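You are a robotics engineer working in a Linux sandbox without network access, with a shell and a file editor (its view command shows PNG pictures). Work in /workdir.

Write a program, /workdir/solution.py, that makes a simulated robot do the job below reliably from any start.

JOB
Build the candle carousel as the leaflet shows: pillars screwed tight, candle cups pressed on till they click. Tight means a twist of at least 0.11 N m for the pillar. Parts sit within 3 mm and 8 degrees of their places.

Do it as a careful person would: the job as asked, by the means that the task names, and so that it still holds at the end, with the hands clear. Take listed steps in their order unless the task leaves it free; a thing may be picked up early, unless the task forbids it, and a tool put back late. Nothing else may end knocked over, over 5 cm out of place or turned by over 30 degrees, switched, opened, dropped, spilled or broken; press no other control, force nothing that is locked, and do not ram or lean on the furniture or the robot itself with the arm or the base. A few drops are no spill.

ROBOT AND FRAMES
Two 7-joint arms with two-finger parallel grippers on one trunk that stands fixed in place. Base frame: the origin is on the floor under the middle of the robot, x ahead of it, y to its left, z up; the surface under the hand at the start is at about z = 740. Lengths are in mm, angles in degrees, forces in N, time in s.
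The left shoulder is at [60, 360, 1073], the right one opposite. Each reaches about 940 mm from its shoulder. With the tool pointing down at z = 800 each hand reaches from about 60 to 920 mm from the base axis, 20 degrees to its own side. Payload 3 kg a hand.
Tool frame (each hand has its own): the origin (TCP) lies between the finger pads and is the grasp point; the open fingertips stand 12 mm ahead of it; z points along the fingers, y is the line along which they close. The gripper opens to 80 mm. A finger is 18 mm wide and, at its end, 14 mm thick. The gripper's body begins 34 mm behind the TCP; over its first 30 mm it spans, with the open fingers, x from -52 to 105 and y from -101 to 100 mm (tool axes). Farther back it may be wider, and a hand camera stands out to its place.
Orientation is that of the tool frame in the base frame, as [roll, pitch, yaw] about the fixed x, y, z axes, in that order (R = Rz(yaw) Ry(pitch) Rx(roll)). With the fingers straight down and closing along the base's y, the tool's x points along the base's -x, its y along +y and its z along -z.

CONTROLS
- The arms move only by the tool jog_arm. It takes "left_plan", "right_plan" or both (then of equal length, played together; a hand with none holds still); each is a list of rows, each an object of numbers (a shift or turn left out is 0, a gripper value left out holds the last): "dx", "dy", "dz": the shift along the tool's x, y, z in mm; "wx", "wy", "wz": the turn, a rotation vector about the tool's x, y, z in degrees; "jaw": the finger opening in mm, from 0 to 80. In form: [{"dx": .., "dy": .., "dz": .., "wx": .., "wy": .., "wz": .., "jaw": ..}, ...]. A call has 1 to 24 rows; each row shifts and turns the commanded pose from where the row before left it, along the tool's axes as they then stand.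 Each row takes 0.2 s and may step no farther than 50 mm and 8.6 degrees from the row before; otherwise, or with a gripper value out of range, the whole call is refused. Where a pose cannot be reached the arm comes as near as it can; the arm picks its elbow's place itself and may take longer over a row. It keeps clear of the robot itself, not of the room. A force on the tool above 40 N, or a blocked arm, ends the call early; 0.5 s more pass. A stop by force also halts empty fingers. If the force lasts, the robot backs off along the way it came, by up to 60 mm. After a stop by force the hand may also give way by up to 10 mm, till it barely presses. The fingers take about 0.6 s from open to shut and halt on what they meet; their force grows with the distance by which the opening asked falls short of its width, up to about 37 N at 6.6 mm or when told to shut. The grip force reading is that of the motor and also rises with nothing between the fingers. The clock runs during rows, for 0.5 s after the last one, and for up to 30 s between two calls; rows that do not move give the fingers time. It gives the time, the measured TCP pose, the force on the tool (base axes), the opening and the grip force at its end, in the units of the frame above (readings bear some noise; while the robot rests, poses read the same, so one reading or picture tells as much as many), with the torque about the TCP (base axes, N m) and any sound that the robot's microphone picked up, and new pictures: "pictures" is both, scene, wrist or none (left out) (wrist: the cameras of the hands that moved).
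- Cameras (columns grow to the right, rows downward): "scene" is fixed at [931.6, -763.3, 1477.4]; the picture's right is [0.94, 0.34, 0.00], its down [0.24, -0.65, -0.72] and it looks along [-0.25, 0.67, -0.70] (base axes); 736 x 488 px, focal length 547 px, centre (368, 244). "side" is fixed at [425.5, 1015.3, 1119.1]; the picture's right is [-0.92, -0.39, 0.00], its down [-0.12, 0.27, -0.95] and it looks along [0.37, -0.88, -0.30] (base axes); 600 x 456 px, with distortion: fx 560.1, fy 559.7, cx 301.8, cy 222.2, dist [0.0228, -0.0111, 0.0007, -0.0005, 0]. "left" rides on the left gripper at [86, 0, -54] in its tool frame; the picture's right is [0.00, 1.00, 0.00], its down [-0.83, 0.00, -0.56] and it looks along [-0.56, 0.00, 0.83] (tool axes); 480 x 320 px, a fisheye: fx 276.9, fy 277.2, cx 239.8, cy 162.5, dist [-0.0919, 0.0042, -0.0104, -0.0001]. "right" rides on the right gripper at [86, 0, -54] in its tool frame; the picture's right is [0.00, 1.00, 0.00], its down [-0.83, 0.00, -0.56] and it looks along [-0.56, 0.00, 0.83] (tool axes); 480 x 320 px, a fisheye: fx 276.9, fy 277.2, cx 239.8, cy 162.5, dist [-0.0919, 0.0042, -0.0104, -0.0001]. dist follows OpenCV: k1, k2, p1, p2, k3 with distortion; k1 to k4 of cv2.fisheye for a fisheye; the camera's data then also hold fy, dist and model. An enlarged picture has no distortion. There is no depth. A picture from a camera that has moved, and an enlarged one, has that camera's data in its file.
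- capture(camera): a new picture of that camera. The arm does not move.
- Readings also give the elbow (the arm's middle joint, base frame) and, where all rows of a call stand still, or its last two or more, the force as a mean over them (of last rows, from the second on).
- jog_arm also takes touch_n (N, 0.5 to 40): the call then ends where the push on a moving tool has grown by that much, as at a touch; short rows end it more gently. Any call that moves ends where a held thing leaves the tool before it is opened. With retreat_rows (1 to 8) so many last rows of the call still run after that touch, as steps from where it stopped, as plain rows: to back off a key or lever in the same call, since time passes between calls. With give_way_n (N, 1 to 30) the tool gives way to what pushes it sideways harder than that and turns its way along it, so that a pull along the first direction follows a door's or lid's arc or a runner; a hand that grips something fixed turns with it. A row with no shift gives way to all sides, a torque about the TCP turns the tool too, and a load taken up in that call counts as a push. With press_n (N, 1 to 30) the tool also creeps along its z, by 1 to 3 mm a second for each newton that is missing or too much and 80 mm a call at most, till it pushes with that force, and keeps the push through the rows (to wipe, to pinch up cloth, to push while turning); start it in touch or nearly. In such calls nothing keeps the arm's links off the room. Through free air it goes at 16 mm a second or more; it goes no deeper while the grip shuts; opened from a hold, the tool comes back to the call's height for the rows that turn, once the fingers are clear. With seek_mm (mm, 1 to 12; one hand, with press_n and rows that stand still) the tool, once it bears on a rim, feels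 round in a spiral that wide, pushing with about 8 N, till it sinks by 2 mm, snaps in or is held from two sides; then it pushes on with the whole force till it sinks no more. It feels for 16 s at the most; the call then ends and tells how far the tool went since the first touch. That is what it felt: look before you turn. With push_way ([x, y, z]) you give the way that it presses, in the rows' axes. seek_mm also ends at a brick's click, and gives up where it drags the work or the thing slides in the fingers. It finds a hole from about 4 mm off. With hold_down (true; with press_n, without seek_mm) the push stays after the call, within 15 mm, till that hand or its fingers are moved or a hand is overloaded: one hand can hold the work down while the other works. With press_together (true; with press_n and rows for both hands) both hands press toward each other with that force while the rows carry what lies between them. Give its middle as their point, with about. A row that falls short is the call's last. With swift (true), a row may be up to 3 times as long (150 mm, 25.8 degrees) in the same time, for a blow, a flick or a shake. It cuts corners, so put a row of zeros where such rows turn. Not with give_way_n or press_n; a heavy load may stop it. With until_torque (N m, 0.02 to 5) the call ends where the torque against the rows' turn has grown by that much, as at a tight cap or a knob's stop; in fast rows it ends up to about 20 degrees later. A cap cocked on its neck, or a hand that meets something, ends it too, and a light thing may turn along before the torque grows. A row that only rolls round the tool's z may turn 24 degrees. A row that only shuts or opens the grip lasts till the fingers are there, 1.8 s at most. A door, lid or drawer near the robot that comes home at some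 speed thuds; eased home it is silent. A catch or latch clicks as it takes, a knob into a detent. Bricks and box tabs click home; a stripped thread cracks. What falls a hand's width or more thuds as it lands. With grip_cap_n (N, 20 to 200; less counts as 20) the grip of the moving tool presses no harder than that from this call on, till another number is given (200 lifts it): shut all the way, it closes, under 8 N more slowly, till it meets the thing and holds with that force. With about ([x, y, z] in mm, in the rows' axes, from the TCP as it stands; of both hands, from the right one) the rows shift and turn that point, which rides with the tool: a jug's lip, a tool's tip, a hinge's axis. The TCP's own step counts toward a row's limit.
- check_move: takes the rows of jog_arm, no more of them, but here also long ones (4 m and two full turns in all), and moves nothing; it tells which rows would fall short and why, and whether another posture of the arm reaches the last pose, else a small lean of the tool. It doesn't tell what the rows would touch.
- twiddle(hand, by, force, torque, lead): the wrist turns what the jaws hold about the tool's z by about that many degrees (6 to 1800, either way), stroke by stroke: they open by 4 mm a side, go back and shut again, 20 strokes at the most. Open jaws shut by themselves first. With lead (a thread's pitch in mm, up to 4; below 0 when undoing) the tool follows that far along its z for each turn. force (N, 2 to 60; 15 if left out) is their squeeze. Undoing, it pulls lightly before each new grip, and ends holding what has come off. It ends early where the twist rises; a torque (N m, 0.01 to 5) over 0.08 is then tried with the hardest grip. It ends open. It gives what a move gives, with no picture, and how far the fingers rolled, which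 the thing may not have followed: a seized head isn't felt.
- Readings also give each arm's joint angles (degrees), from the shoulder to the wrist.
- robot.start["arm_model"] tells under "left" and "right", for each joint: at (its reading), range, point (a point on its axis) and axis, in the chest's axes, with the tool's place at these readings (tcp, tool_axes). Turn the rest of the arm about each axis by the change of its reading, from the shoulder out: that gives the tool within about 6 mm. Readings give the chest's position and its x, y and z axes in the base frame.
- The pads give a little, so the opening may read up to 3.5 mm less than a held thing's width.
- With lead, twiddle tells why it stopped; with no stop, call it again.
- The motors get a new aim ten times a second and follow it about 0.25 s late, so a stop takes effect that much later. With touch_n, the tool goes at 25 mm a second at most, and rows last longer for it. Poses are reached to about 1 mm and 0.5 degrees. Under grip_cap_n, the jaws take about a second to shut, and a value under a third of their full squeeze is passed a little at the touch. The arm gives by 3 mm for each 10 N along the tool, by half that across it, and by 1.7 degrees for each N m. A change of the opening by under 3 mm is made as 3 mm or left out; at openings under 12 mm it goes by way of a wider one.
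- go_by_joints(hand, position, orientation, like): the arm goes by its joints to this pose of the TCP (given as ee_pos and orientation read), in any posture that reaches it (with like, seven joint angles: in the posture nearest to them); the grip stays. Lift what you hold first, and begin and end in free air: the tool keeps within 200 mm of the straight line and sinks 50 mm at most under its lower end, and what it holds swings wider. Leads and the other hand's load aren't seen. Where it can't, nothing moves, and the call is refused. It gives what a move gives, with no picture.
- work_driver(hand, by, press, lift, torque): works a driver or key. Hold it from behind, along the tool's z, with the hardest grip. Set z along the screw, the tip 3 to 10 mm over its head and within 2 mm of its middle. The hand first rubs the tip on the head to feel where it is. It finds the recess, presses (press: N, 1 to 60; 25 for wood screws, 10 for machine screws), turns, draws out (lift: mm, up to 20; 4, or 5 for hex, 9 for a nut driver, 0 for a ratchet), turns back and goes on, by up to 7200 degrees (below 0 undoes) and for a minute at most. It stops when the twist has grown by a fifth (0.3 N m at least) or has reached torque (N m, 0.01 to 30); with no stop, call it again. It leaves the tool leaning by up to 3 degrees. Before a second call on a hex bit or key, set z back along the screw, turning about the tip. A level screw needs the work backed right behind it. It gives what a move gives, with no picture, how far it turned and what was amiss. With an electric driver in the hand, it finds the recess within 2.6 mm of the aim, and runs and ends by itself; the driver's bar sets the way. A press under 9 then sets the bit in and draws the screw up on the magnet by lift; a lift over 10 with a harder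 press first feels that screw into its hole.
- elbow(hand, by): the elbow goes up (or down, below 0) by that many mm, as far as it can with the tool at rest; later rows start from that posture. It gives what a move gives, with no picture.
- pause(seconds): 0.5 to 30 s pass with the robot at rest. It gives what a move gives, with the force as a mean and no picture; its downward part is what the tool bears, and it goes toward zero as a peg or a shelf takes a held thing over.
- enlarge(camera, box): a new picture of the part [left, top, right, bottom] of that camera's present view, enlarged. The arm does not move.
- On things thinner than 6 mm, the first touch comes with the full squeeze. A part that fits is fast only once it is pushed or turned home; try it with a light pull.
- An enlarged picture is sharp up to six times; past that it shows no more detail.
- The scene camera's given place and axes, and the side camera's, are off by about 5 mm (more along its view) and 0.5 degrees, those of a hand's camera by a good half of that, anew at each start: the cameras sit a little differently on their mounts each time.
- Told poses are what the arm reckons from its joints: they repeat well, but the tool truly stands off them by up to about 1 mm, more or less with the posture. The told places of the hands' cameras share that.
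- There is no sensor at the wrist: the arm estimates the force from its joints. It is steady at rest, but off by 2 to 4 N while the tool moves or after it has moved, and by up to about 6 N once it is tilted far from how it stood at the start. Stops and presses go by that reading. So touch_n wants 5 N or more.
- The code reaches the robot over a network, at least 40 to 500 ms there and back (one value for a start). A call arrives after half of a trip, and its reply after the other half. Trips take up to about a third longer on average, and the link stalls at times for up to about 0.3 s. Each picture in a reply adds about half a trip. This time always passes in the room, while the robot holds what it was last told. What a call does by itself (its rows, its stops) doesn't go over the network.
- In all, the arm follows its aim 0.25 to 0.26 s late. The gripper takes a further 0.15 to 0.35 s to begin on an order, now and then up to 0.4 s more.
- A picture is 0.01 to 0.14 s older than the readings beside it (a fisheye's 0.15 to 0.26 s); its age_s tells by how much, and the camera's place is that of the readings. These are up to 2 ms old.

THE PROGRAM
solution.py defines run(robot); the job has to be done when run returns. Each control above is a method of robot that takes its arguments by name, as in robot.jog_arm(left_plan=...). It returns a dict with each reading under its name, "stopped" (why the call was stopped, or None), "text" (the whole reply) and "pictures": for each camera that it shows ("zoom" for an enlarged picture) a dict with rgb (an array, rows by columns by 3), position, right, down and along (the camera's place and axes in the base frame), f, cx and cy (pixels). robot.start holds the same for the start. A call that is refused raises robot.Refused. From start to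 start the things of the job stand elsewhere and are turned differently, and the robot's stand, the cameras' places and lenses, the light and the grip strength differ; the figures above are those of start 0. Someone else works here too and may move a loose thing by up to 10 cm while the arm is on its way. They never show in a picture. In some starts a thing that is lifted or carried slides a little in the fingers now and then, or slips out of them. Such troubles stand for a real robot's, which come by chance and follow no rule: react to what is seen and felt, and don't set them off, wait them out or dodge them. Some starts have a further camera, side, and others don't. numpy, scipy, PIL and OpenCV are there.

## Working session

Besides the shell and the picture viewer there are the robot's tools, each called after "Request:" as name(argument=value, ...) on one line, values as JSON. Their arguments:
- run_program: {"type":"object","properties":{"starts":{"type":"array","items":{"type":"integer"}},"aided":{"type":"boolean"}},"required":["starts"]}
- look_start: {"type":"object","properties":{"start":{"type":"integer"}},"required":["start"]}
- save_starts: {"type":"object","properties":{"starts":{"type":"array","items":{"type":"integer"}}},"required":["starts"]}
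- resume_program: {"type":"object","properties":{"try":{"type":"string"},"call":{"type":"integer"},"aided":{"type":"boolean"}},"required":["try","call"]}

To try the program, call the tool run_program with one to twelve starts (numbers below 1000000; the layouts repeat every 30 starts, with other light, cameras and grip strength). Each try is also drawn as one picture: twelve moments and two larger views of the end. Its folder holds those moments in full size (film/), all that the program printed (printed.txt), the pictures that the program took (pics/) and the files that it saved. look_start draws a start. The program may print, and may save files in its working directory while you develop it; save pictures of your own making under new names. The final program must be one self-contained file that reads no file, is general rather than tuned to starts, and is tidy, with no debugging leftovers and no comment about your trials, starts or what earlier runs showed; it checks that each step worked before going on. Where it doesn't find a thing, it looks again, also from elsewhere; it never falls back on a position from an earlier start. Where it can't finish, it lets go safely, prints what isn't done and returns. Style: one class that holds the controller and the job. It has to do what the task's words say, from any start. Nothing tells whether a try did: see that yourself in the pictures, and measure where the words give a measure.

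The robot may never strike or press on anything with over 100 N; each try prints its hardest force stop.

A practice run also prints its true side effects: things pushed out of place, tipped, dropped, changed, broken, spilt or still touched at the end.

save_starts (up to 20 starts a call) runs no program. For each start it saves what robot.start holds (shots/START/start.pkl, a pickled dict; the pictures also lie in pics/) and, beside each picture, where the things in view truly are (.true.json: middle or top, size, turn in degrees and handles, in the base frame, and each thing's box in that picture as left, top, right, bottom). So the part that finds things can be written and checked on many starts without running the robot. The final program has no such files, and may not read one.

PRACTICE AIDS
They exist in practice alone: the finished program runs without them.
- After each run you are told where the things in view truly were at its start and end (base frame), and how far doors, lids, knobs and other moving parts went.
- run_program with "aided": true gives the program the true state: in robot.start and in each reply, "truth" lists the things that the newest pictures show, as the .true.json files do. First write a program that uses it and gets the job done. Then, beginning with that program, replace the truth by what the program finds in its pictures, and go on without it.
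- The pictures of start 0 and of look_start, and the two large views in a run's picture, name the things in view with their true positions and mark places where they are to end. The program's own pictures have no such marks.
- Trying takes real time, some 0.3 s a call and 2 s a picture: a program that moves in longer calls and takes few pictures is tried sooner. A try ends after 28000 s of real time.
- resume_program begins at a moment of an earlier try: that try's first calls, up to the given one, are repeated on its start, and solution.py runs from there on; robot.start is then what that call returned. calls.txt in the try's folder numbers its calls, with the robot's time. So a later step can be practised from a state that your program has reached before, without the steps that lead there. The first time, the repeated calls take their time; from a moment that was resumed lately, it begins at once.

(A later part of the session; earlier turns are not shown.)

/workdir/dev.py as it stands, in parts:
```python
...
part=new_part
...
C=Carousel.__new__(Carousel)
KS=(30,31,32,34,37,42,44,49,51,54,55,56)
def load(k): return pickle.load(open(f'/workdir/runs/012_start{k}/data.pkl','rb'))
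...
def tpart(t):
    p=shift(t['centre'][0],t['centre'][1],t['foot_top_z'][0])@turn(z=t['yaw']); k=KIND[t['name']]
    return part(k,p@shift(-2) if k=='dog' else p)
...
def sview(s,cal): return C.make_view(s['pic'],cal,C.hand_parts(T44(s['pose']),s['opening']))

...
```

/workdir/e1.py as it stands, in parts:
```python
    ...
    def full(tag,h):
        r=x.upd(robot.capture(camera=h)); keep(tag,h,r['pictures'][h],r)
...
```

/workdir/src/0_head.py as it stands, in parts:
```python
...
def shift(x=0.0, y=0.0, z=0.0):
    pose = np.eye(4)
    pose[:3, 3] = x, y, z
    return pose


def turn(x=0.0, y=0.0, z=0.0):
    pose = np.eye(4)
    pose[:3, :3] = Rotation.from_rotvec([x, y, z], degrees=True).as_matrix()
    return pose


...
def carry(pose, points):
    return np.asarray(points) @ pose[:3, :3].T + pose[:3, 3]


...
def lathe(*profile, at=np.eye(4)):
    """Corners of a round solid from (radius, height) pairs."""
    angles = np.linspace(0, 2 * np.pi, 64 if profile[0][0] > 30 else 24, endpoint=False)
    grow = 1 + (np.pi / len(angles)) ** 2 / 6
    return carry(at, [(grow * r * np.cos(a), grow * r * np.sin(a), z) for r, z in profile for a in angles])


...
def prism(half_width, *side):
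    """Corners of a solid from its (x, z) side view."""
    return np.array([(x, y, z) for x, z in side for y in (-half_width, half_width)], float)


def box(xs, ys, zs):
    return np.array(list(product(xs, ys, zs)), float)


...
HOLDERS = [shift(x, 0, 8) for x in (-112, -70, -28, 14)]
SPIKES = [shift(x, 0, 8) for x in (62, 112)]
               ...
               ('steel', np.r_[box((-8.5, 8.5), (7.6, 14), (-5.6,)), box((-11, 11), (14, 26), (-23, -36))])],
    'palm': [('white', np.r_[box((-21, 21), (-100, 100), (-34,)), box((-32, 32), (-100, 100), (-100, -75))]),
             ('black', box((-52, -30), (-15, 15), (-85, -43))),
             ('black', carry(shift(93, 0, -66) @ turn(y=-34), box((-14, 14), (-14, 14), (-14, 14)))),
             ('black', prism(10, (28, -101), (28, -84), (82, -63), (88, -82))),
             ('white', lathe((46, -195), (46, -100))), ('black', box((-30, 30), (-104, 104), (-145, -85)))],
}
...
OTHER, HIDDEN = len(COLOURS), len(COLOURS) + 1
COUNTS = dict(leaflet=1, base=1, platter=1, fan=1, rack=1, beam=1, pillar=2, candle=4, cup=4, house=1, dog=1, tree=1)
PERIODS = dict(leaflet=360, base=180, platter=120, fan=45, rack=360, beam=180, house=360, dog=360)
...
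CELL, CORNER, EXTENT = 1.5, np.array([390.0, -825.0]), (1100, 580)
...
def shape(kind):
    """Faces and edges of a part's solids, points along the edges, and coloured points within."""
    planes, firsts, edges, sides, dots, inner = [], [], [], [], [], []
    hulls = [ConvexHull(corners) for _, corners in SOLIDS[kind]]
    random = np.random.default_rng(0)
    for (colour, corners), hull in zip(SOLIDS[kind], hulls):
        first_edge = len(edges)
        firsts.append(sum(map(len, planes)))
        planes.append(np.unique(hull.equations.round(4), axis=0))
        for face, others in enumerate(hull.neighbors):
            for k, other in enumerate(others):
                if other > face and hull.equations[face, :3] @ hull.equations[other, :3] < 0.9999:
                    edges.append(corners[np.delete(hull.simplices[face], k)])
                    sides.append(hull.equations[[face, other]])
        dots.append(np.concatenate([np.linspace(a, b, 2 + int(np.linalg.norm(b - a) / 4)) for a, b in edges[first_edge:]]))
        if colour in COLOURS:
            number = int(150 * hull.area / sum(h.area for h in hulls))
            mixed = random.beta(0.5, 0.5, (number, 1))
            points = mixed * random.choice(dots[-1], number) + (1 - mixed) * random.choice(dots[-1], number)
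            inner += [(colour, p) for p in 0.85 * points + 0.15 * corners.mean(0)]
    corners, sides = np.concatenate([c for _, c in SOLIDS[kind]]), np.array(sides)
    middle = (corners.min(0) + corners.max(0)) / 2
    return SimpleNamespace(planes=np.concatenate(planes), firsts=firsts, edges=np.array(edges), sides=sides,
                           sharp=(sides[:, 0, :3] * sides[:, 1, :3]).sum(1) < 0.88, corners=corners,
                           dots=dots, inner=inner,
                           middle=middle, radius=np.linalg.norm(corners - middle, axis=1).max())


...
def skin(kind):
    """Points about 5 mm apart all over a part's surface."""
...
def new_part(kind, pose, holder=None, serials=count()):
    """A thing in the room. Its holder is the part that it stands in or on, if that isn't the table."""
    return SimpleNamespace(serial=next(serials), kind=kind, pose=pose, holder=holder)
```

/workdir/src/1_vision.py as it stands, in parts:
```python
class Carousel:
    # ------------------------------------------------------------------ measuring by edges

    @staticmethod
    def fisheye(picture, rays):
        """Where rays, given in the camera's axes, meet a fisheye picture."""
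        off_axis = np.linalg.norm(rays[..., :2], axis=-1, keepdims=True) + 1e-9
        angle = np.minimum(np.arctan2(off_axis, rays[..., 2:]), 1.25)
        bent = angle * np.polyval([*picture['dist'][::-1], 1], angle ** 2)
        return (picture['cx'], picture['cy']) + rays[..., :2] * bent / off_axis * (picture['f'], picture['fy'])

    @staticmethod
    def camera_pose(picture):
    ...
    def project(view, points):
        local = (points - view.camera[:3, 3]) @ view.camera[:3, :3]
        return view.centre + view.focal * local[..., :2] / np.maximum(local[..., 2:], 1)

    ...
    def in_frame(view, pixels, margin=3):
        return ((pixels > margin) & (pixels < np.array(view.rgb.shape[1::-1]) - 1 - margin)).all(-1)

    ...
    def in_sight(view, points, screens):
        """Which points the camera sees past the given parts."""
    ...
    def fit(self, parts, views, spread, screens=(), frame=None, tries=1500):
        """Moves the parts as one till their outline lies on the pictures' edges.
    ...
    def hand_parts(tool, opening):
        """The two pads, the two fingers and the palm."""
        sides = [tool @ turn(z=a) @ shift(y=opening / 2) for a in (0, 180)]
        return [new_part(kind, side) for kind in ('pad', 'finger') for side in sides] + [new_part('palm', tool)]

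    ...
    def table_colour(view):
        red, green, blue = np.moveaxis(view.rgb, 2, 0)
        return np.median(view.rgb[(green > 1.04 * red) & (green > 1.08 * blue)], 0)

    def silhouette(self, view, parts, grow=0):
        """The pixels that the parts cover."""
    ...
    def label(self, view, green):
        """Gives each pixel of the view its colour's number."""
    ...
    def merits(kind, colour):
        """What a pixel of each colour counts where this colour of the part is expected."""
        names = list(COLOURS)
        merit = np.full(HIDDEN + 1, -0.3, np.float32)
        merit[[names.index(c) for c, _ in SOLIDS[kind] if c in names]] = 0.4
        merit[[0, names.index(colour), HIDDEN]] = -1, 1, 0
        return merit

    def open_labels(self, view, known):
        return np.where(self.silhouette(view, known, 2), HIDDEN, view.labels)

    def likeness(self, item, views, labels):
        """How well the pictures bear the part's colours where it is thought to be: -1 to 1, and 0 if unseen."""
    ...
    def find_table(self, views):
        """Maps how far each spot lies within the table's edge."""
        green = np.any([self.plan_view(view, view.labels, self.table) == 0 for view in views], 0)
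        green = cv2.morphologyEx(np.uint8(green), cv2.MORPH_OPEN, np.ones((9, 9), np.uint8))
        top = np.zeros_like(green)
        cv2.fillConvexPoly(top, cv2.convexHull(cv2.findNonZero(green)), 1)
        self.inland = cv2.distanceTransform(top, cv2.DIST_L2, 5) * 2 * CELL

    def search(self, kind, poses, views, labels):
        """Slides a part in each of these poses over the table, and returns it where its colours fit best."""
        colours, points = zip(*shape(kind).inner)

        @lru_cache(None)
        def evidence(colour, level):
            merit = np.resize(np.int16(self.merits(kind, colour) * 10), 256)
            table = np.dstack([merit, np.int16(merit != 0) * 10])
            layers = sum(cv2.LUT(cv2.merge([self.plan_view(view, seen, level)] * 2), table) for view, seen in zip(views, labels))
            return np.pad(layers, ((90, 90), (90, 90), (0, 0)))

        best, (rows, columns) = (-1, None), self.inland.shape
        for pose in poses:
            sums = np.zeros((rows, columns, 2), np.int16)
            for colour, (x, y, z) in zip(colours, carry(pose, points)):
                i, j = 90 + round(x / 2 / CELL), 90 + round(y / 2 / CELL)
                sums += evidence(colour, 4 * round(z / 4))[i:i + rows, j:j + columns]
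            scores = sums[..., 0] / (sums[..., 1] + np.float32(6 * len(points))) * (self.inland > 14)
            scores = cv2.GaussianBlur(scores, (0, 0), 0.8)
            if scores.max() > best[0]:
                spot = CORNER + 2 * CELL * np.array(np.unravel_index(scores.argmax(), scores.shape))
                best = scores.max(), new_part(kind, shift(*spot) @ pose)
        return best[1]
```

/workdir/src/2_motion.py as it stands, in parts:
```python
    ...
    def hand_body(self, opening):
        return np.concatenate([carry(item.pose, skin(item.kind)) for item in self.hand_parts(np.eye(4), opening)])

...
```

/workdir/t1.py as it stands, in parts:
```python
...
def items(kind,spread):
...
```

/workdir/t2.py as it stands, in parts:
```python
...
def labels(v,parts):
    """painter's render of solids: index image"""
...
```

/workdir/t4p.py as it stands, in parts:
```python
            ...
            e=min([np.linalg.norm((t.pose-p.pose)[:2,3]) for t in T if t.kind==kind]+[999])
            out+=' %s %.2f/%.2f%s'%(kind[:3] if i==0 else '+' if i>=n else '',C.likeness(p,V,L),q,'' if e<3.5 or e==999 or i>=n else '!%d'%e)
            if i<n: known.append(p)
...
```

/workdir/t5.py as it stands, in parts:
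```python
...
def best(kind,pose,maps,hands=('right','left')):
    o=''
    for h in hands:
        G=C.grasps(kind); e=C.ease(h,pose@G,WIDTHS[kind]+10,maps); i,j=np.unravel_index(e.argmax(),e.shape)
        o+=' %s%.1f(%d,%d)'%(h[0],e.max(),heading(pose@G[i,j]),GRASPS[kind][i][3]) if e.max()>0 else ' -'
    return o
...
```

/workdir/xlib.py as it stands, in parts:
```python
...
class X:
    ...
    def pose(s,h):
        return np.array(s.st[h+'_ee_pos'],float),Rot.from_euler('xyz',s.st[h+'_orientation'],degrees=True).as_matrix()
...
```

View /workdir/pics/m0.png

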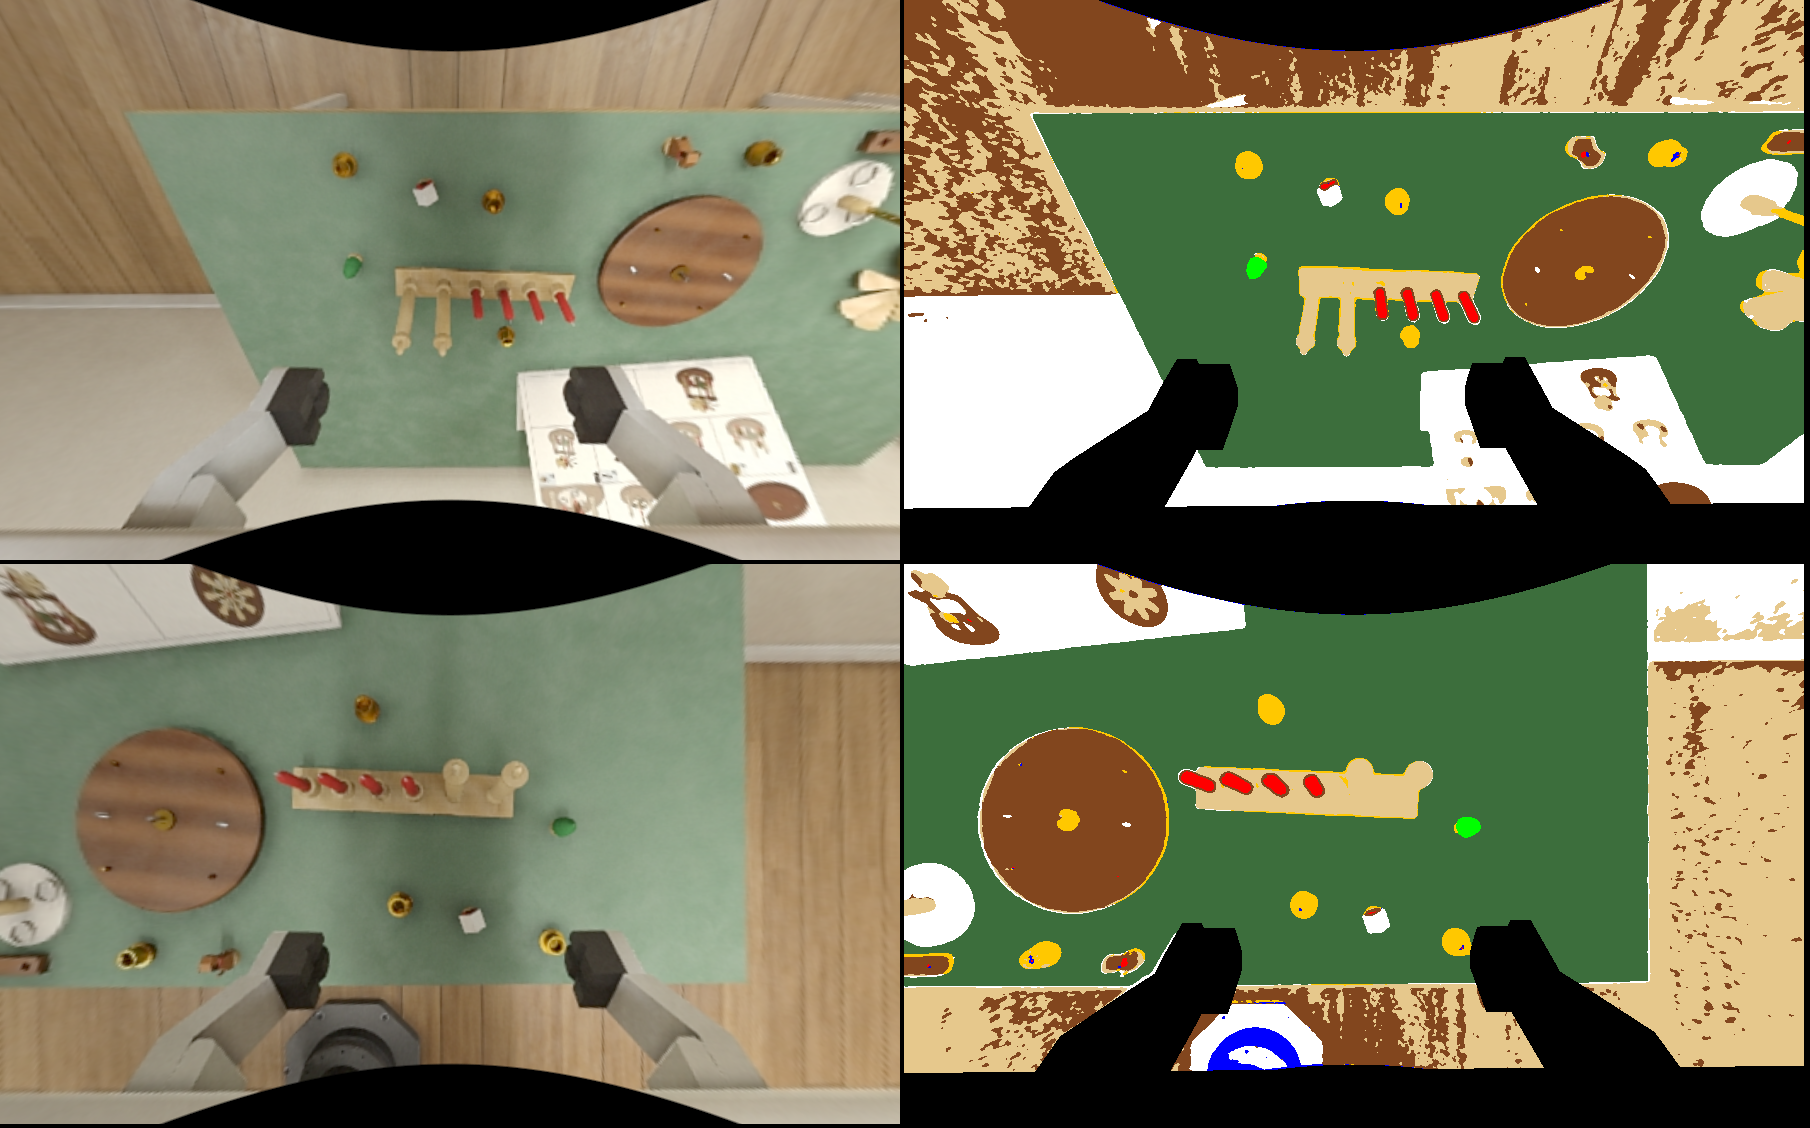

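```bash
cd /workdir && python3 - <<'E'
s=open('src/0_head.py').read()
s=s.replace("""box((-32, 32), (-100, 100), (-100, -75))]),
             ('black', box((-52, -30), (-15, 15), (-85, -43))),
             ('black', carry(shift(93, 0, -66) @ turn(y=-34), box((-14, 14), (-14, 14), (-14, 14)))),
             ('black', prism(10, (28, -101), (28, -84), (82, -63), (88, -82))),
             ('white', lathe((46, -195), (46, -100))), ('black', box((-30, 30), (-104, 104), (-145, -85)))],""",
"""box((-32, 32), (-100, 100), (-100, -75))])],
    'wrist': [('black', box((-52, -30), (-15, 15), (-85, -43))),
              ('black', carry(shift(93, 0, -66) @ turn(y=-34), box((-14, 14), (-14, 14), (-14, 14)))),
              ('black', prism(10, (28, -101), (28, -84), (82, -63), (88, -82))),
              ('white', lathe((46, -195), (46, -100))), ('black', box((-30, 30), (-104, 104), (-145, -85)))],""")
s=s.replace("""    middle = (corners.min(0) + corners.max(0)) / 2
""","""    middle = (corners.min(0) + corners.max(0)) / 2
    if kind in ('house', 'dog', 'tree', 'cup'):
        inner += [('table', p) for p in lathe((28, 0), (32, 0))]
""")
open('src/0_head.py','w').write(s)
s=open('src/2_motion.py').read()
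s=s.replace("""        return np.concatenate([carry(item.pose, skin(item.kind)) for item in self.hand_parts(np.eye(4), opening)])""",
"""        pieces = [carry(item.pose, skin(item.kind)) for item in self.hand_parts(np.eye(4), opening)]
        return np.concatenate([*pieces, skin('wrist')])""")
open('src/2_motion.py','w').write(s)
s=open('src/1_vision.py').read()
s=s.replace("""        merit[[0, names.index(colour), HIDDEN]] = -1, 1, 0
        return merit""","""        merit[[0, names.index(colour), HIDDEN]] = -1, 1, 0
        return np.float32([0.5] + [-1] * OTHER + [0]) if colour == 'table' else merit""")
s=s.replace('''        """Maps how far each spot lies within the table's edge."""''','''        """Maps how far each spot lies within the table's edge, and hides what the views show beyond it."""''')
s=s.replace("""        self.inland = cv2.distanceTransform(top, cv2.DIST_L2, 5) * 2 * CELL
""","""        self.inland = cv2.distanceTransform(top, cv2.DIST_L2, 5) * 2 * CELL
        cells = np.argwhere(self.inland > 8)
        points = np.c_[CORNER + 2 * CELL * cells, np.full(len(cells), self.table)]
        for view in views:
            mask = np.zeros_like(view.labels)
            cv2.fillConvexPoly(mask, cv2.convexHull(self.project(view, points).astype(np.int32)), 1)
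            view.labels[mask == 0] = HIDDEN
""")
open('src/1_vision.py','w').write(s)
E
cat > t4.py <<'E'
from dev import *
import sys
CAL=pickle.load(open('cal.pkl','rb')); C.table=740; ims=[]
for k in (map(int,sys.argv[1:]) if sys.argv[1:] else KS):
    d=load(k); V=[sview(s,CAL[k,s['hand']]) for s in d['S'] if s['tag'] in('A','B')]; t0=time.time()
    for v in V: C.label(v,C.table_colour(v))
    C.find_table(V); known=[]; out=''; T=[tpart(t) for t in d['truth']]
    for kind,n in COUNTS.items():
        step=dict(leaflet=6,base=180,platter=120,fan=5,rack=5,beam=6,house=360,dog=360).get(kind,360)
        yaws=range(-42,43,6) if kind=='leaflet' else range(0,PERIODS.get(kind,360),step)
        for i in range(n+(kind in('cup','dog','house','tree'))):
            L=[C.open_labels(v,known) for v in V]
            if kind in('pillar','candle'): p=part(kind,rack.pose@(SPIKES if kind=='pillar' else HOLDERS)[i])
            else: p=C.search(kind,[shift(z=740)@turn(z=a) for a in yaws],V,L)
            q=C.fit([p],V,(25,25,0,0,0,5) if kind=='leaflet' else (2,2,0,0,0,0) if kind in('pillar','candle') else (8,8,0,0,0,4 if kind in('fan','rack','beam') else 0),known)
            if kind=='rack': rack=p
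            e=min([np.linalg.norm((t.pose-p.pose)[:2,3]) for t in T if t.kind==kind]+[999])
            out+=' %s %.2f/%.2f%s'%(kind[:3] if i==0 else '+' if i>=n else '',C.likeness(p,V,L),q,'' if e<3.5 or e==999 or i>=n else '!%d'%e)
            if i<n: known.append(p)
    print(k,out.replace('0.','.'),round(time.time()-t0))
E
python3 t4.py
```

```text
30  lea .68/.30 bas .93/.23 pla .88/.17 fan .63/.41 rac .59/.23 bea .76/.34 pil -.26/.11!124  -.55/.11!172 can -.20/.05!98  -.25/.03!57  -.62/.15!14  -.53/.13!15 cup .73/.29  .75/.32  .72/.35!90  .73/.31 + .35/.29 hou .32/.15!783 + .31/.14 dog .55/.21 + .30/.15 tre .64/.25 + .35/.31 10
31  lea .57/.59 bas .93/.29 pla .90/.28 fan .82/.58 rac .64/.27 bea .78/.53 pil -.63/.14!126  -.62/.13!175 can -.21/.10!97  -.21/.02!55  -.46/.12!14  -.28/.12!15 cup .75/.33  .76/.41!3  .72/.34!188  .66/.37 + .38/.37 hou .40/.18 + .32/.24 dog .50/.33 + .35/.33 tre .59/.31 + .32/.22 9
32  lea .62/.44 bas .92/.36 pla .86/.38 fan .81/.57 rac .68/.26 bea .75/.63 pil -.63/.14!124  -.51/.14!172 can -.18/.06!99  -.23/.03!57  -.16/.14!15  -.05/.13!15 cup .78/.43  .76/.35!260  .74/.38  .70/.33 + .32/.13 hou .40/.19 + .35/.17 dog .31/.18 + .34/.21 tre .64/.38 + .35/.23 10
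34  lea .68/.34 bas .92/.24 pla .88/.27 fan .79/.44 rac .64/.26 bea .85/.39 pil -.54/.12!93  -.62/.06!143 can -.53/.12!127  -.27/.08!85  -.19/.11!43  .64/.26 cup .77/.39  .74/.36!90  .72/.34  .67/.27 + .31/.15 hou .24/.11!115 + .37/.15 dog .48/.17!3 + .37/.17 tre .54/.34 + .39/.19 9
37  lea .65/.26 bas .93/.27 pla .89/.29 fan .75/.43 rac .67/.29 bea .76/.53 pil -.56/.12!125  -.61/.10!172 can -.20/.06!99  -.36/.08!56  -.18/.12!14  -.07/.22!13 cup .79/.43  .77/.42  .77/.54!66  .73/.30 + .38/.31 hou .37/.16!3 + .36/.16 dog .36/.16 + .37/.15 tre .65/.38 + .36/.26 10
42  lea .64/.37 bas .93/.27 pla .90/.27 fan .80/.45 rac .65/.19 bea .82/.44 pil -.64/.07!122  -.55/.10!172 can -.22/.10!100  -.29/.09!59  -.59/.03!16  -.60/.03!16 cup .75/.33  .73/.25  .66/.24  .67/.34!152 + .31/.15 hou .40/.24 + .28/.09 dog .38/.15!4 + .34/.18 tre .60/.29 + .34/.25 8
44  lea .65/.24 bas .93/.25 pla .83/.30 fan .81/.55 rac .68/.17 bea .82/.45 pil -.44/.09!126  -.65/.12!173 can -.18/.08!97  -.22/.06!56  -.46/.09!13  -.03/.14!14 cup .70/.18!4  .74/.30!275  .75/.12  .69/.19 + .37/.16 hou .39/.13 + .36/.14 dog .47/.12!3 + .34/.13 tre .46/.17 + .35/.16 8
49  lea .65/.36 bas .92/.28 pla .86/.30 fan .79/.47 rac .71/.26 bea .69/.66 pil -.55/.10!123  -.69/.10!172 can -.16/.04!100  -.26/.05!57  -.56/.08!15  -.50/.16!15 cup .78/.33  .74/.30  .70/.48!148  .66/.29 + .38/.30 hou .38/.22!3 + .36/.22 dog .55/.26 + .38/.15 tre .56/.33 + .38/.26 9
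51  lea .64/.39 bas .91/.23 pla .82/.19 fan .68/.41 rac .68/.27 bea .60/.29 pil -.56/.10!126  -.55/.12!175 can -.20/.04!95  -.28/.14!53  -.11/.22!11  -.16/.20!12 cup .74/.21  .72/.25  .72/.27  .50/.27!102 + .36/.26 hou .43/.20 + .33/.09 dog .51/.11!3 + .32/.11 tre .62/.34 + .31/.30 9
54  lea .66/.43 bas .93/.29 pla .89/.31 fan .68/.44 rac .60/.20 bea .84/.64 pil -.52/.08!122  -.59/.14!171 can -.20/.11!100  -.40/.06!59  -.66/.08!16  -.65/.08!16 cup .74/.36  .72/.34  .66/.28  .67/.33!186 + .33/.09 hou .38/.31 + .33/.33 dog .53/.14 + .34/.15 tre .60/.27 + .33/.30 8
55  lea .68/.46 bas .93/.26 pla .89/.28 fan .81/.59 rac .67/.24 bea .85/.62 pil -.60/.12!126  -.65/.08!175 can -.20/.05!97  -.28/.12!56  -.61/.09!12  -.62/.12!13 cup .74/.25  .77/.28  .76/.40!173  .73/.37 + .38/.29 hou .40/.18 + .33/.16 dog .55/.14 + .33/.11 tre .60/.35 + .36/.34 10
56  lea .64/.39 bas .92/.21 pla .81/.18 fan .60/.43 rac .68/.21 bea .77/.32 pil -.53/.11!127  -.62/.13!176 can -.20/.09!95  -.25/.10!53  .11/.04!10  .10/.09!10 cup .77/.33  .77/.30  .74/.37!93  .63/.27 + .33/.26 hou .35/.20 + .34/.23 dog .37/.12 + .35/.12 tre .54/.19 + .38/.20 9
```

```bash
cd /workdir && python3 - <<'E'
s=open('src/1_vision.py').read()
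s=s.replace("np.float32([0.5] + [-1] * OTHER + [0])","np.float32([0.1] + [-1] * OTHER + [0])")
a=s.index("    def open_labels("); b=s.index("    @staticmethod\n    def plan_view")
s=s[:a]+'''    def likeness(self, item, views, screens):
        """How well the pictures bear the part's colours where it is thought to be: -1 to 1, and 0 if unseen."""
        colours, points = zip(*shape(item.kind).inner)
        points = carry(item.pose, points)
        merits = np.array([self.merits(item.kind, colour) for colour in colours])
        total, number = 0.0, 0.25 * len(points)
        for view in views:
            pixels = self.project(view, points)
            seen = self.in_frame(view, pixels) & self.in_sight(view, points, screens) & (np.array(colours) != 'table')
            found = view.labels[tuple(pixels[seen].round().astype(int).T[::-1])]
            total += merits[seen][np.arange(len(found)), found].sum()
            number += (found != HIDDEN).sum()
        return total / number

'''+s[b:]
s=s.replace('''    def search(self, kind, poses, views, labels):
        """Slides a part in each of these poses over the table, and returns it where its colours fit best."""
        colours, points = zip(*shape(kind).inner)
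''','''    def search(self, kind, poses, views, known):
        """Slides a part in each of these poses over the free table; returns how well and where its colours fit best."""
        colours, points = zip(*shape(kind).inner)
        labels = [np.where(self.silhouette(view, known, 2), HIDDEN, view.labels) for view in views]
''')
s=s.replace("""                best = scores.max(), new_part(kind, shift(*spot) @ pose)
        return best[1]""","""                best = scores.max(), shift(*spot) @ pose
        return best""")
open('src/1_vision.py','w').write(s)
E
cat > t4.py <<'E'
from dev import *
import sys
CAL=pickle.load(open('cal.pkl','rb')); C.table=740; ims=[]
for k in (map(int,sys.argv[1:]) if sys.argv[1:] else KS):
    d=load(k); V=[sview(s,CAL[k,s['hand']]) for s in d['S'] if s['tag'] in('A','B')]; t0=time.time()
    for v in V: C.label(v,C.table_colour(v))
    C.find_table(V); known=[]; out=''; T=[tpart(t) for t in d['truth']]
    for kind,n in COUNTS.items():
        step=dict(leaflet=6,base=180,platter=120,fan=5,rack=5,beam=6,house=90,dog=90).get(kind,360)
        yaws=range(-42,43,6) if kind=='leaflet' else range(0,PERIODS.get(kind,360),step)
        for i in range(n+(kind in('cup','dog','house','tree'))):
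            if kind in('pillar','candle'): sc,p=0,part(kind,rack.pose@(SPIKES if kind=='pillar' else HOLDERS)[i])
            else: sc,P=C.search(kind,[shift(z=740)@turn(z=a) for a in yaws],V,known); p=part(kind,P)
            if kind=='rack':
                rack=p; p.pose=max([P,P@turn(z=180)],key=lambda P:sum(C.likeness(part('candle',P@h),V,known) for h in HOLDERS))
                q=C.fit([p],V,(8,8,0,0,0,4),known)
            else: q=C.fit([p],V,(25,25,0,0,0,5) if kind=='leaflet' else (2,2,0,0,0,0) if kind in('pillar','candle') else (6,6,0,0,0,4 if kind in('fan','beam') else 0),known)
            e=min([np.linalg.norm((t.pose-p.pose)[:2,3]) for t in T if t.kind==kind]+[999])
            out+=' %s %.2f/%.2f%s'%(kind[:3] if i==0 else '+' if i>=n else '',sc,C.likeness(p,V,known),'' if e<3.5 or e==999 or i>=n else '!%d'%e)
            if i<n: known.append(p)
    print(k,out.replace('0.','.'),round(time.time()-t0))
E
python3 t4.py
```

```text
30  lea .64/.68 bas .86/.93 pla .78/.88 fan .53/.63 rac .51/.45 bea .57/.77 pil .00/.88  .00/.89 can .00/.80  .00/.77  .00/.80  .00/.78 cup .56/.83  .54/.81  .52/.78!90  .51/.80 + .08/-.14 hou .22/.43 + .06/.51 dog .29/.61 + .04/.29 tre .41/.68 + .04/-.16 9
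31  lea .57/.57 bas .86/.93 pla .79/.90 fan .61/.82 rac .57/.55 bea .62/.78 pil .00/.82  .00/.86 can .00/.81  .00/.77  .00/.78  .00/.74 cup .58/.88  .57/.83  .52/.76  .52/.80!188 + .10/-.14 hou .23/.39 + .05/-.16 dog .31/.60 + .04/.29 tre .37/.63 + .04/-.12 9
32  lea .56/.62 bas .86/.92 pla .72/.86 fan .61/.81 rac .57/.52 bea .52/.75 pil .00/.83  .00/.89 can .00/.91  .00/.89  .00/.89  .00/.86 cup .58/.86  .58/.88!260  .57/.87  .51/.76 + .09/-.05 hou .24/.46 + .04/.17 dog .33/.43!7 + .04/.32 tre .41/.68 + .04/-.21 10
34  lea .67/.68 bas .85/.93 pla .79/.88 fan .60/.79 rac .59/.64 bea .60/.86 pil .00/-.19!93  .00/-.17!143 can .00/-.57!127  .00/-.29!85  .00/-.26!43  .00/.82 cup .56/.84  .54/.81!90  .54/.82  .48/.75 + .06/-.05 hou .25/.37!101 + .19/.34 dog .31/.61 + .27/.50 tre .34/.59 + .13/.28 10
37  lea .62/.65 bas .86/.93 pla .79/.89 fan .58/.75 rac .57/.52 bea .56/.76 pil .00/.79  .00/.89 can .00/.86  .00/.87  .00/.87  .00/.89 cup .61/.89  .59/.85  .57/.86!66  .55/.85 + .05/.28 hou .25/.42!3 + .04/.17 dog .35/.59 + .05/.00 tre .42/.69 + .04/-.00 9
42  lea .63/.64 bas .86/.93 pla .80/.90 fan .60/.80 rac .57/.43 bea .55/.82 pil .00/.89  .00/.88 can .00/.88  .00/.81  .00/.71  .00/.81 cup .59/.87  .54/.83  .52/.84  .43/.75!152 + .09/.04 hou .25/.43 + .08/.53 dog .29/.52 + .04/-.23 tre .37/.62 + .04/-.10 9
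44  lea .60/.65 bas .86/.93 pla .71/.83 fan .63/.81 rac .58/.56 bea .52/.82 pil .00/.88  .00/.89 can .00/.67  .00/.68  .00/.66  .00/.68 cup .58/.89  .57/.81!3  .56/.81!275  .53/.81 + .05/.23 hou .25/.39 + .06/-.20 dog .34/.56 + .07/.41 tre .26/.45 + .04/-.18 10
49  lea .61/.65 bas .86/.93 pla .72/.86 fan .60/.79 rac .57/.50 bea .55/.71 pil .00/.88  .00/.87 can .00/.89  .00/.89  .00/.89  .00/.87 cup .57/.89  .56/.86  .51/.76!148  .50/.73 + .11/-.06 hou .25/.44 + .04/.36 dog .36/.63 + .05/-.28 tre .38/.62 + .04/-.28 11
51  lea .60/.64 bas .86/.92 pla .70/.82 fan .57/.68 rac .58/.54 bea .45/.60 pil .00/.79  .00/.89 can .00/.79  .00/.76  .00/.81  .00/.82 cup .58/.89  .57/.88  .53/.81  .48/.73!102 + .05/.39 hou .26/.42 + .08/.52 dog .34/.58 + .04/.34 tre .41/.67 + .04/-.11 10
54  lea .62/.66 bas .86/.93 pla .80/.89 fan .56/.68 rac .53/.43 bea .59/.84 pil .00/.89  .00/.88 can .00/.89  .00/.87  .00/.87  .00/.86 cup .52/.81  .52/.80!186  .51/.82  .48/.81 + .14/.04 hou .23/.39 + .05/.32 dog .30/.57 + .05/-.17 tre .41/.63 + .04/-.28 11
55  lea .62/.68 bas .86/.93 pla .80/.89 fan .65/.81 rac .55/.50 bea .55/.86 pil .00/.87  .00/.89 can .00/.89  .00/.91  .00/.86  .00/.86 cup .57/.87  .57/.89  .56/.83!173  .53/.83 + .05/.27 hou .23/.41 + .04/.33 dog .32/.59 + .04/.31 tre .40/.67 + .05/.00 9
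56  lea .58/.64 bas .85/.92 pla .69/.82 fan .46/.60 rac .62/.59 bea .51/.77 pil .00/.77  .00/.83 can .00/.71  .00/.80  .00/.85  .00/.77 cup .56/.85  .56/.85  .52/.80!93  .48/.73 + .04/.23 hou .22/.36 + .04/.20 dog .31/.54!7 + .04/.30 tre .36/.61 + .04/-.17 9
```

```bash
cd /workdir && df -h . | tail -1; ls runs/012_start30/pics | head -12; head -c 1500 runs/009_start3/calls.txt; grep -h -i -E "seek|felt|sank|touch" runs/00[5-9]*/printed.txt runs/01[01]*/printed.txt | cut -c1-420 | head -12; grep -h -i -E "torque|twist" runs/*/printed.txt | cut -c1-300 | head -6
```

```text
/dev/vda        252G  2.1G   80G   3% /
000_left.json
000_left.png
000_right.json
000_right.png
000_scene.json
000_scene.png
000_side.json
000_side.png
002_left.json
002_left.png
003_zoom.json
003_zoom.png
1 2.9 s jog_arm
2 4.9 s jog_arm
3 6.3 s jog_arm
4 9.2 s jog_arm
5 10.4 s jog_arm
6 11.7 s jog_arm
7 13.1 s jog_arm
8 14.8 s jog_arm
9 15.7 s jog_arm
10 17.2 s jog_arm
11 18.8 s jog_arm
12 20.2 s jog_arm
13 24.9 s jog_arm
14 25.8 s jog_arm
15 27.4 s jog_arm
16 27.6 s capture
17 30.9 s jog_arm
18 31.1 s capture
19 35.9 s jog_arm
20 36.1 s capture
21 37.3 s jog_arm
22 38.6 s jog_arm
23 43.5 s jog_arm
24 43.7 s capture
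25 44.9 s jog_arm
26 46.4 s jog_arm
27 50.9 s jog_arm
28 51.1 s capture
29 52.5 s jog_arm
30 53.8 s jog_arm
31 57.5 s jog_arm
32 57.7 s capture
33 59.1 s jog_arm
34 60.5 s jog_arm
time_s: 37.8 | right_ee_pos: [739.8, 17.0, 882.7] | right_orientation: [-179.8, 0.4, -149.8] | right_wrist_force: [1.1, 0.7, 6.8] | right_mean force: [-0.26, 0.46, 7.99] | right_moment: [0.11, 0.1, 0.03] | right_opening: 18.4 | right_grip_force: 32.3 | right_joint angles: [23.7, 55.9, 9.0, 60.5, -8.5, 63.8, 2.3] | right joints allow a turn about the tool's z of: [130.0, -220.0] | the right tool went since the first t
  STOP  the twist at the wrist rose to the torque asked for
time_s: 133.5 | right_ee_pos: [737.9, 16.2, 880.6] | right_orientation: [179.7, -0.9, -90.7] | right_wrist_force: [2.3, -1.1, -0.5] | right_mean force: [2.32, -1.09, -0.44] | right_moment: [0.19, 0.27, 0.06] | right_opening: 29.5 | right_grip_force: 0.0 | right_joint angles: [20.1, 57.2, 15.7, 59.4,
  STOP  the twist at the wrist rose to the torque asked for
time_s: 146.0 | right_ee_pos: [738.2, 15.9, 880.7] | right_orientation: [179.8, -1.0, -92.4] | right_wrist_force: [0.6, 0.5, -0.8] | right_mean force: [0.55, 0.42, -0.69] | right_moment: [-0.07, 0.18, -0.04] | right_opening: 29.5 | right_grip_force: 0.1 | right_joint angles: [20.3, 57.1, 15.3, 59.4,
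  STOP  stopped in row 2 (right hand): the torque grew by the amount asked; the commanded pose is now the measured one
FREE -8 0.05 time_s: 15.7 | ee_pos: [798.1, -284.3, 919.8] | orientation: [-179.9, 0.0, 95.4] | wrist_force: [0.4, 0.3, -0.1] | moment: [-0.01, 0.07, 0.15] | opening: 18.4 | grip_force: 32.4 | stopped in row 2 (right hand): the torque grew by the amount asked; the commanded pose is now the measured 
```

```bash
cd /workdir && grep -h -o -E "the right tool went since.{0,330}" runs/*/printed.txt | sort | uniq | head -6; grep -h -E "STOP" runs/*/printed.txt | cut -c1-260 | sed 's/[0-9]\+/N/g' | sort | uniq -c; grep -h -E "^(FREE|HELD|HOLD)" runs/*/printed.txt | cut -c1-200 | head -24
```

```text
the right tool went since the first touch: [0.6, 0.5, -0.6]
      3   STOP  it turns too hard, or the strokes slip, at about N.N N m
      1   STOP  stopped in row N (left hand): the force on the tool passed its limit at N N (the readings are from after the stop); the commanded pose is now the measured one
      3   STOP  stopped in row N (right hand): the torque grew by the amount asked; the commanded pose is now the measured one
     11   STOP  the twist at the wrist rose to the torque asked for
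      1   STOP go stopped in row N (left hand): the force on the tool changed by as much as was asked; the commanded pose now lies on the row's line, as far along as the tool got
      7   STOP go stopped in row N (right hand): the force on the tool changed by as much as was asked; the commanded pose now lies on the row's line, as far along as the tool got
FREE 24 0.1 time_s: 14.8 | ee_pos: [798.5, -284.0, 919.9] | orientation: [-179.9, 0.1, 94.5] | wrist_force: [0.8, 0.8, -0.7] | moment: [-0.13, 0.07, 0.05] | opening: 18.4 | grip_force: 31.8
FREE -8 0.05 time_s: 15.7 | ee_pos: [798.1, -284.3, 919.8] | orientation: [-179.9, 0.0, 95.4] | wrist_force: [0.4, 0.3, -0.1] | moment: [-0.01, 0.07, 0.15] | opening: 18.4 | grip_force: 32.4 | stopped
FREE 8 0.1 time_s: 17.2 | ee_pos: [798.0, -284.0, 919.9] | orientation: [-179.9, 0.0, 63.8] | wrist_force: [-0.4, 1.5, -1.9] | moment: [-0.16, -0.25, 0.0] | opening: 18.4 | grip_force: 31.5
FREE -24 0.2 time_s: 18.8 | ee_pos: [798.0, -284.5, 920.3] | orientation: [179.8, 0.1, 158.6] | wrist_force: [0.6, 0.6, 0.4] | moment: [-0.12, 0.04, 0.06] | opening: 18.4 | grip_force: 31.7
FREE 2 0.05 time_s: 20.2 | ee_pos: [798.1, -284.7, 920.0] | orientation: [179.8, 0.2, 151.9] | wrist_force: [-1.0, 0.6, -0.1] | moment: [0.01, -0.2, 0.08] | opening: 18.4 | grip_force: 32.1
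HOLD time_s: 6.4 | ee_pos: [737.1, 178.6, 775.0] | orientation: [179.9, 24.9, 99.9] | wrist_force: [-1.8, 2.5, 3.4] | mean force: [-1.08, 1.67, 4.2] | moment: [0.01, 0.04, -0.04] | opening: 0.0 | grip
HOLD time_s: 7.0 | ee_pos: [737.2, 180.2, 775.5] | orientation: [179.6, 25.2, 99.8] | wrist_force: [-5.0, 1.3, 15.4] | mean force: [-4.14, 1.74, 12.02] | still pressing with: 15 | moment: [-0.2, 0.04,
HOLD time_s: 6.9 | ee_pos: [737.8, 178.7, 774.9] | orientation: [179.7, 25.0, 99.9] | wrist_force: [-0.7, -0.5, 14.8] | mean force: [-0.58, -0.1, 12.23] | still pressing with: 15 | moment: [0.08, 0.29
```

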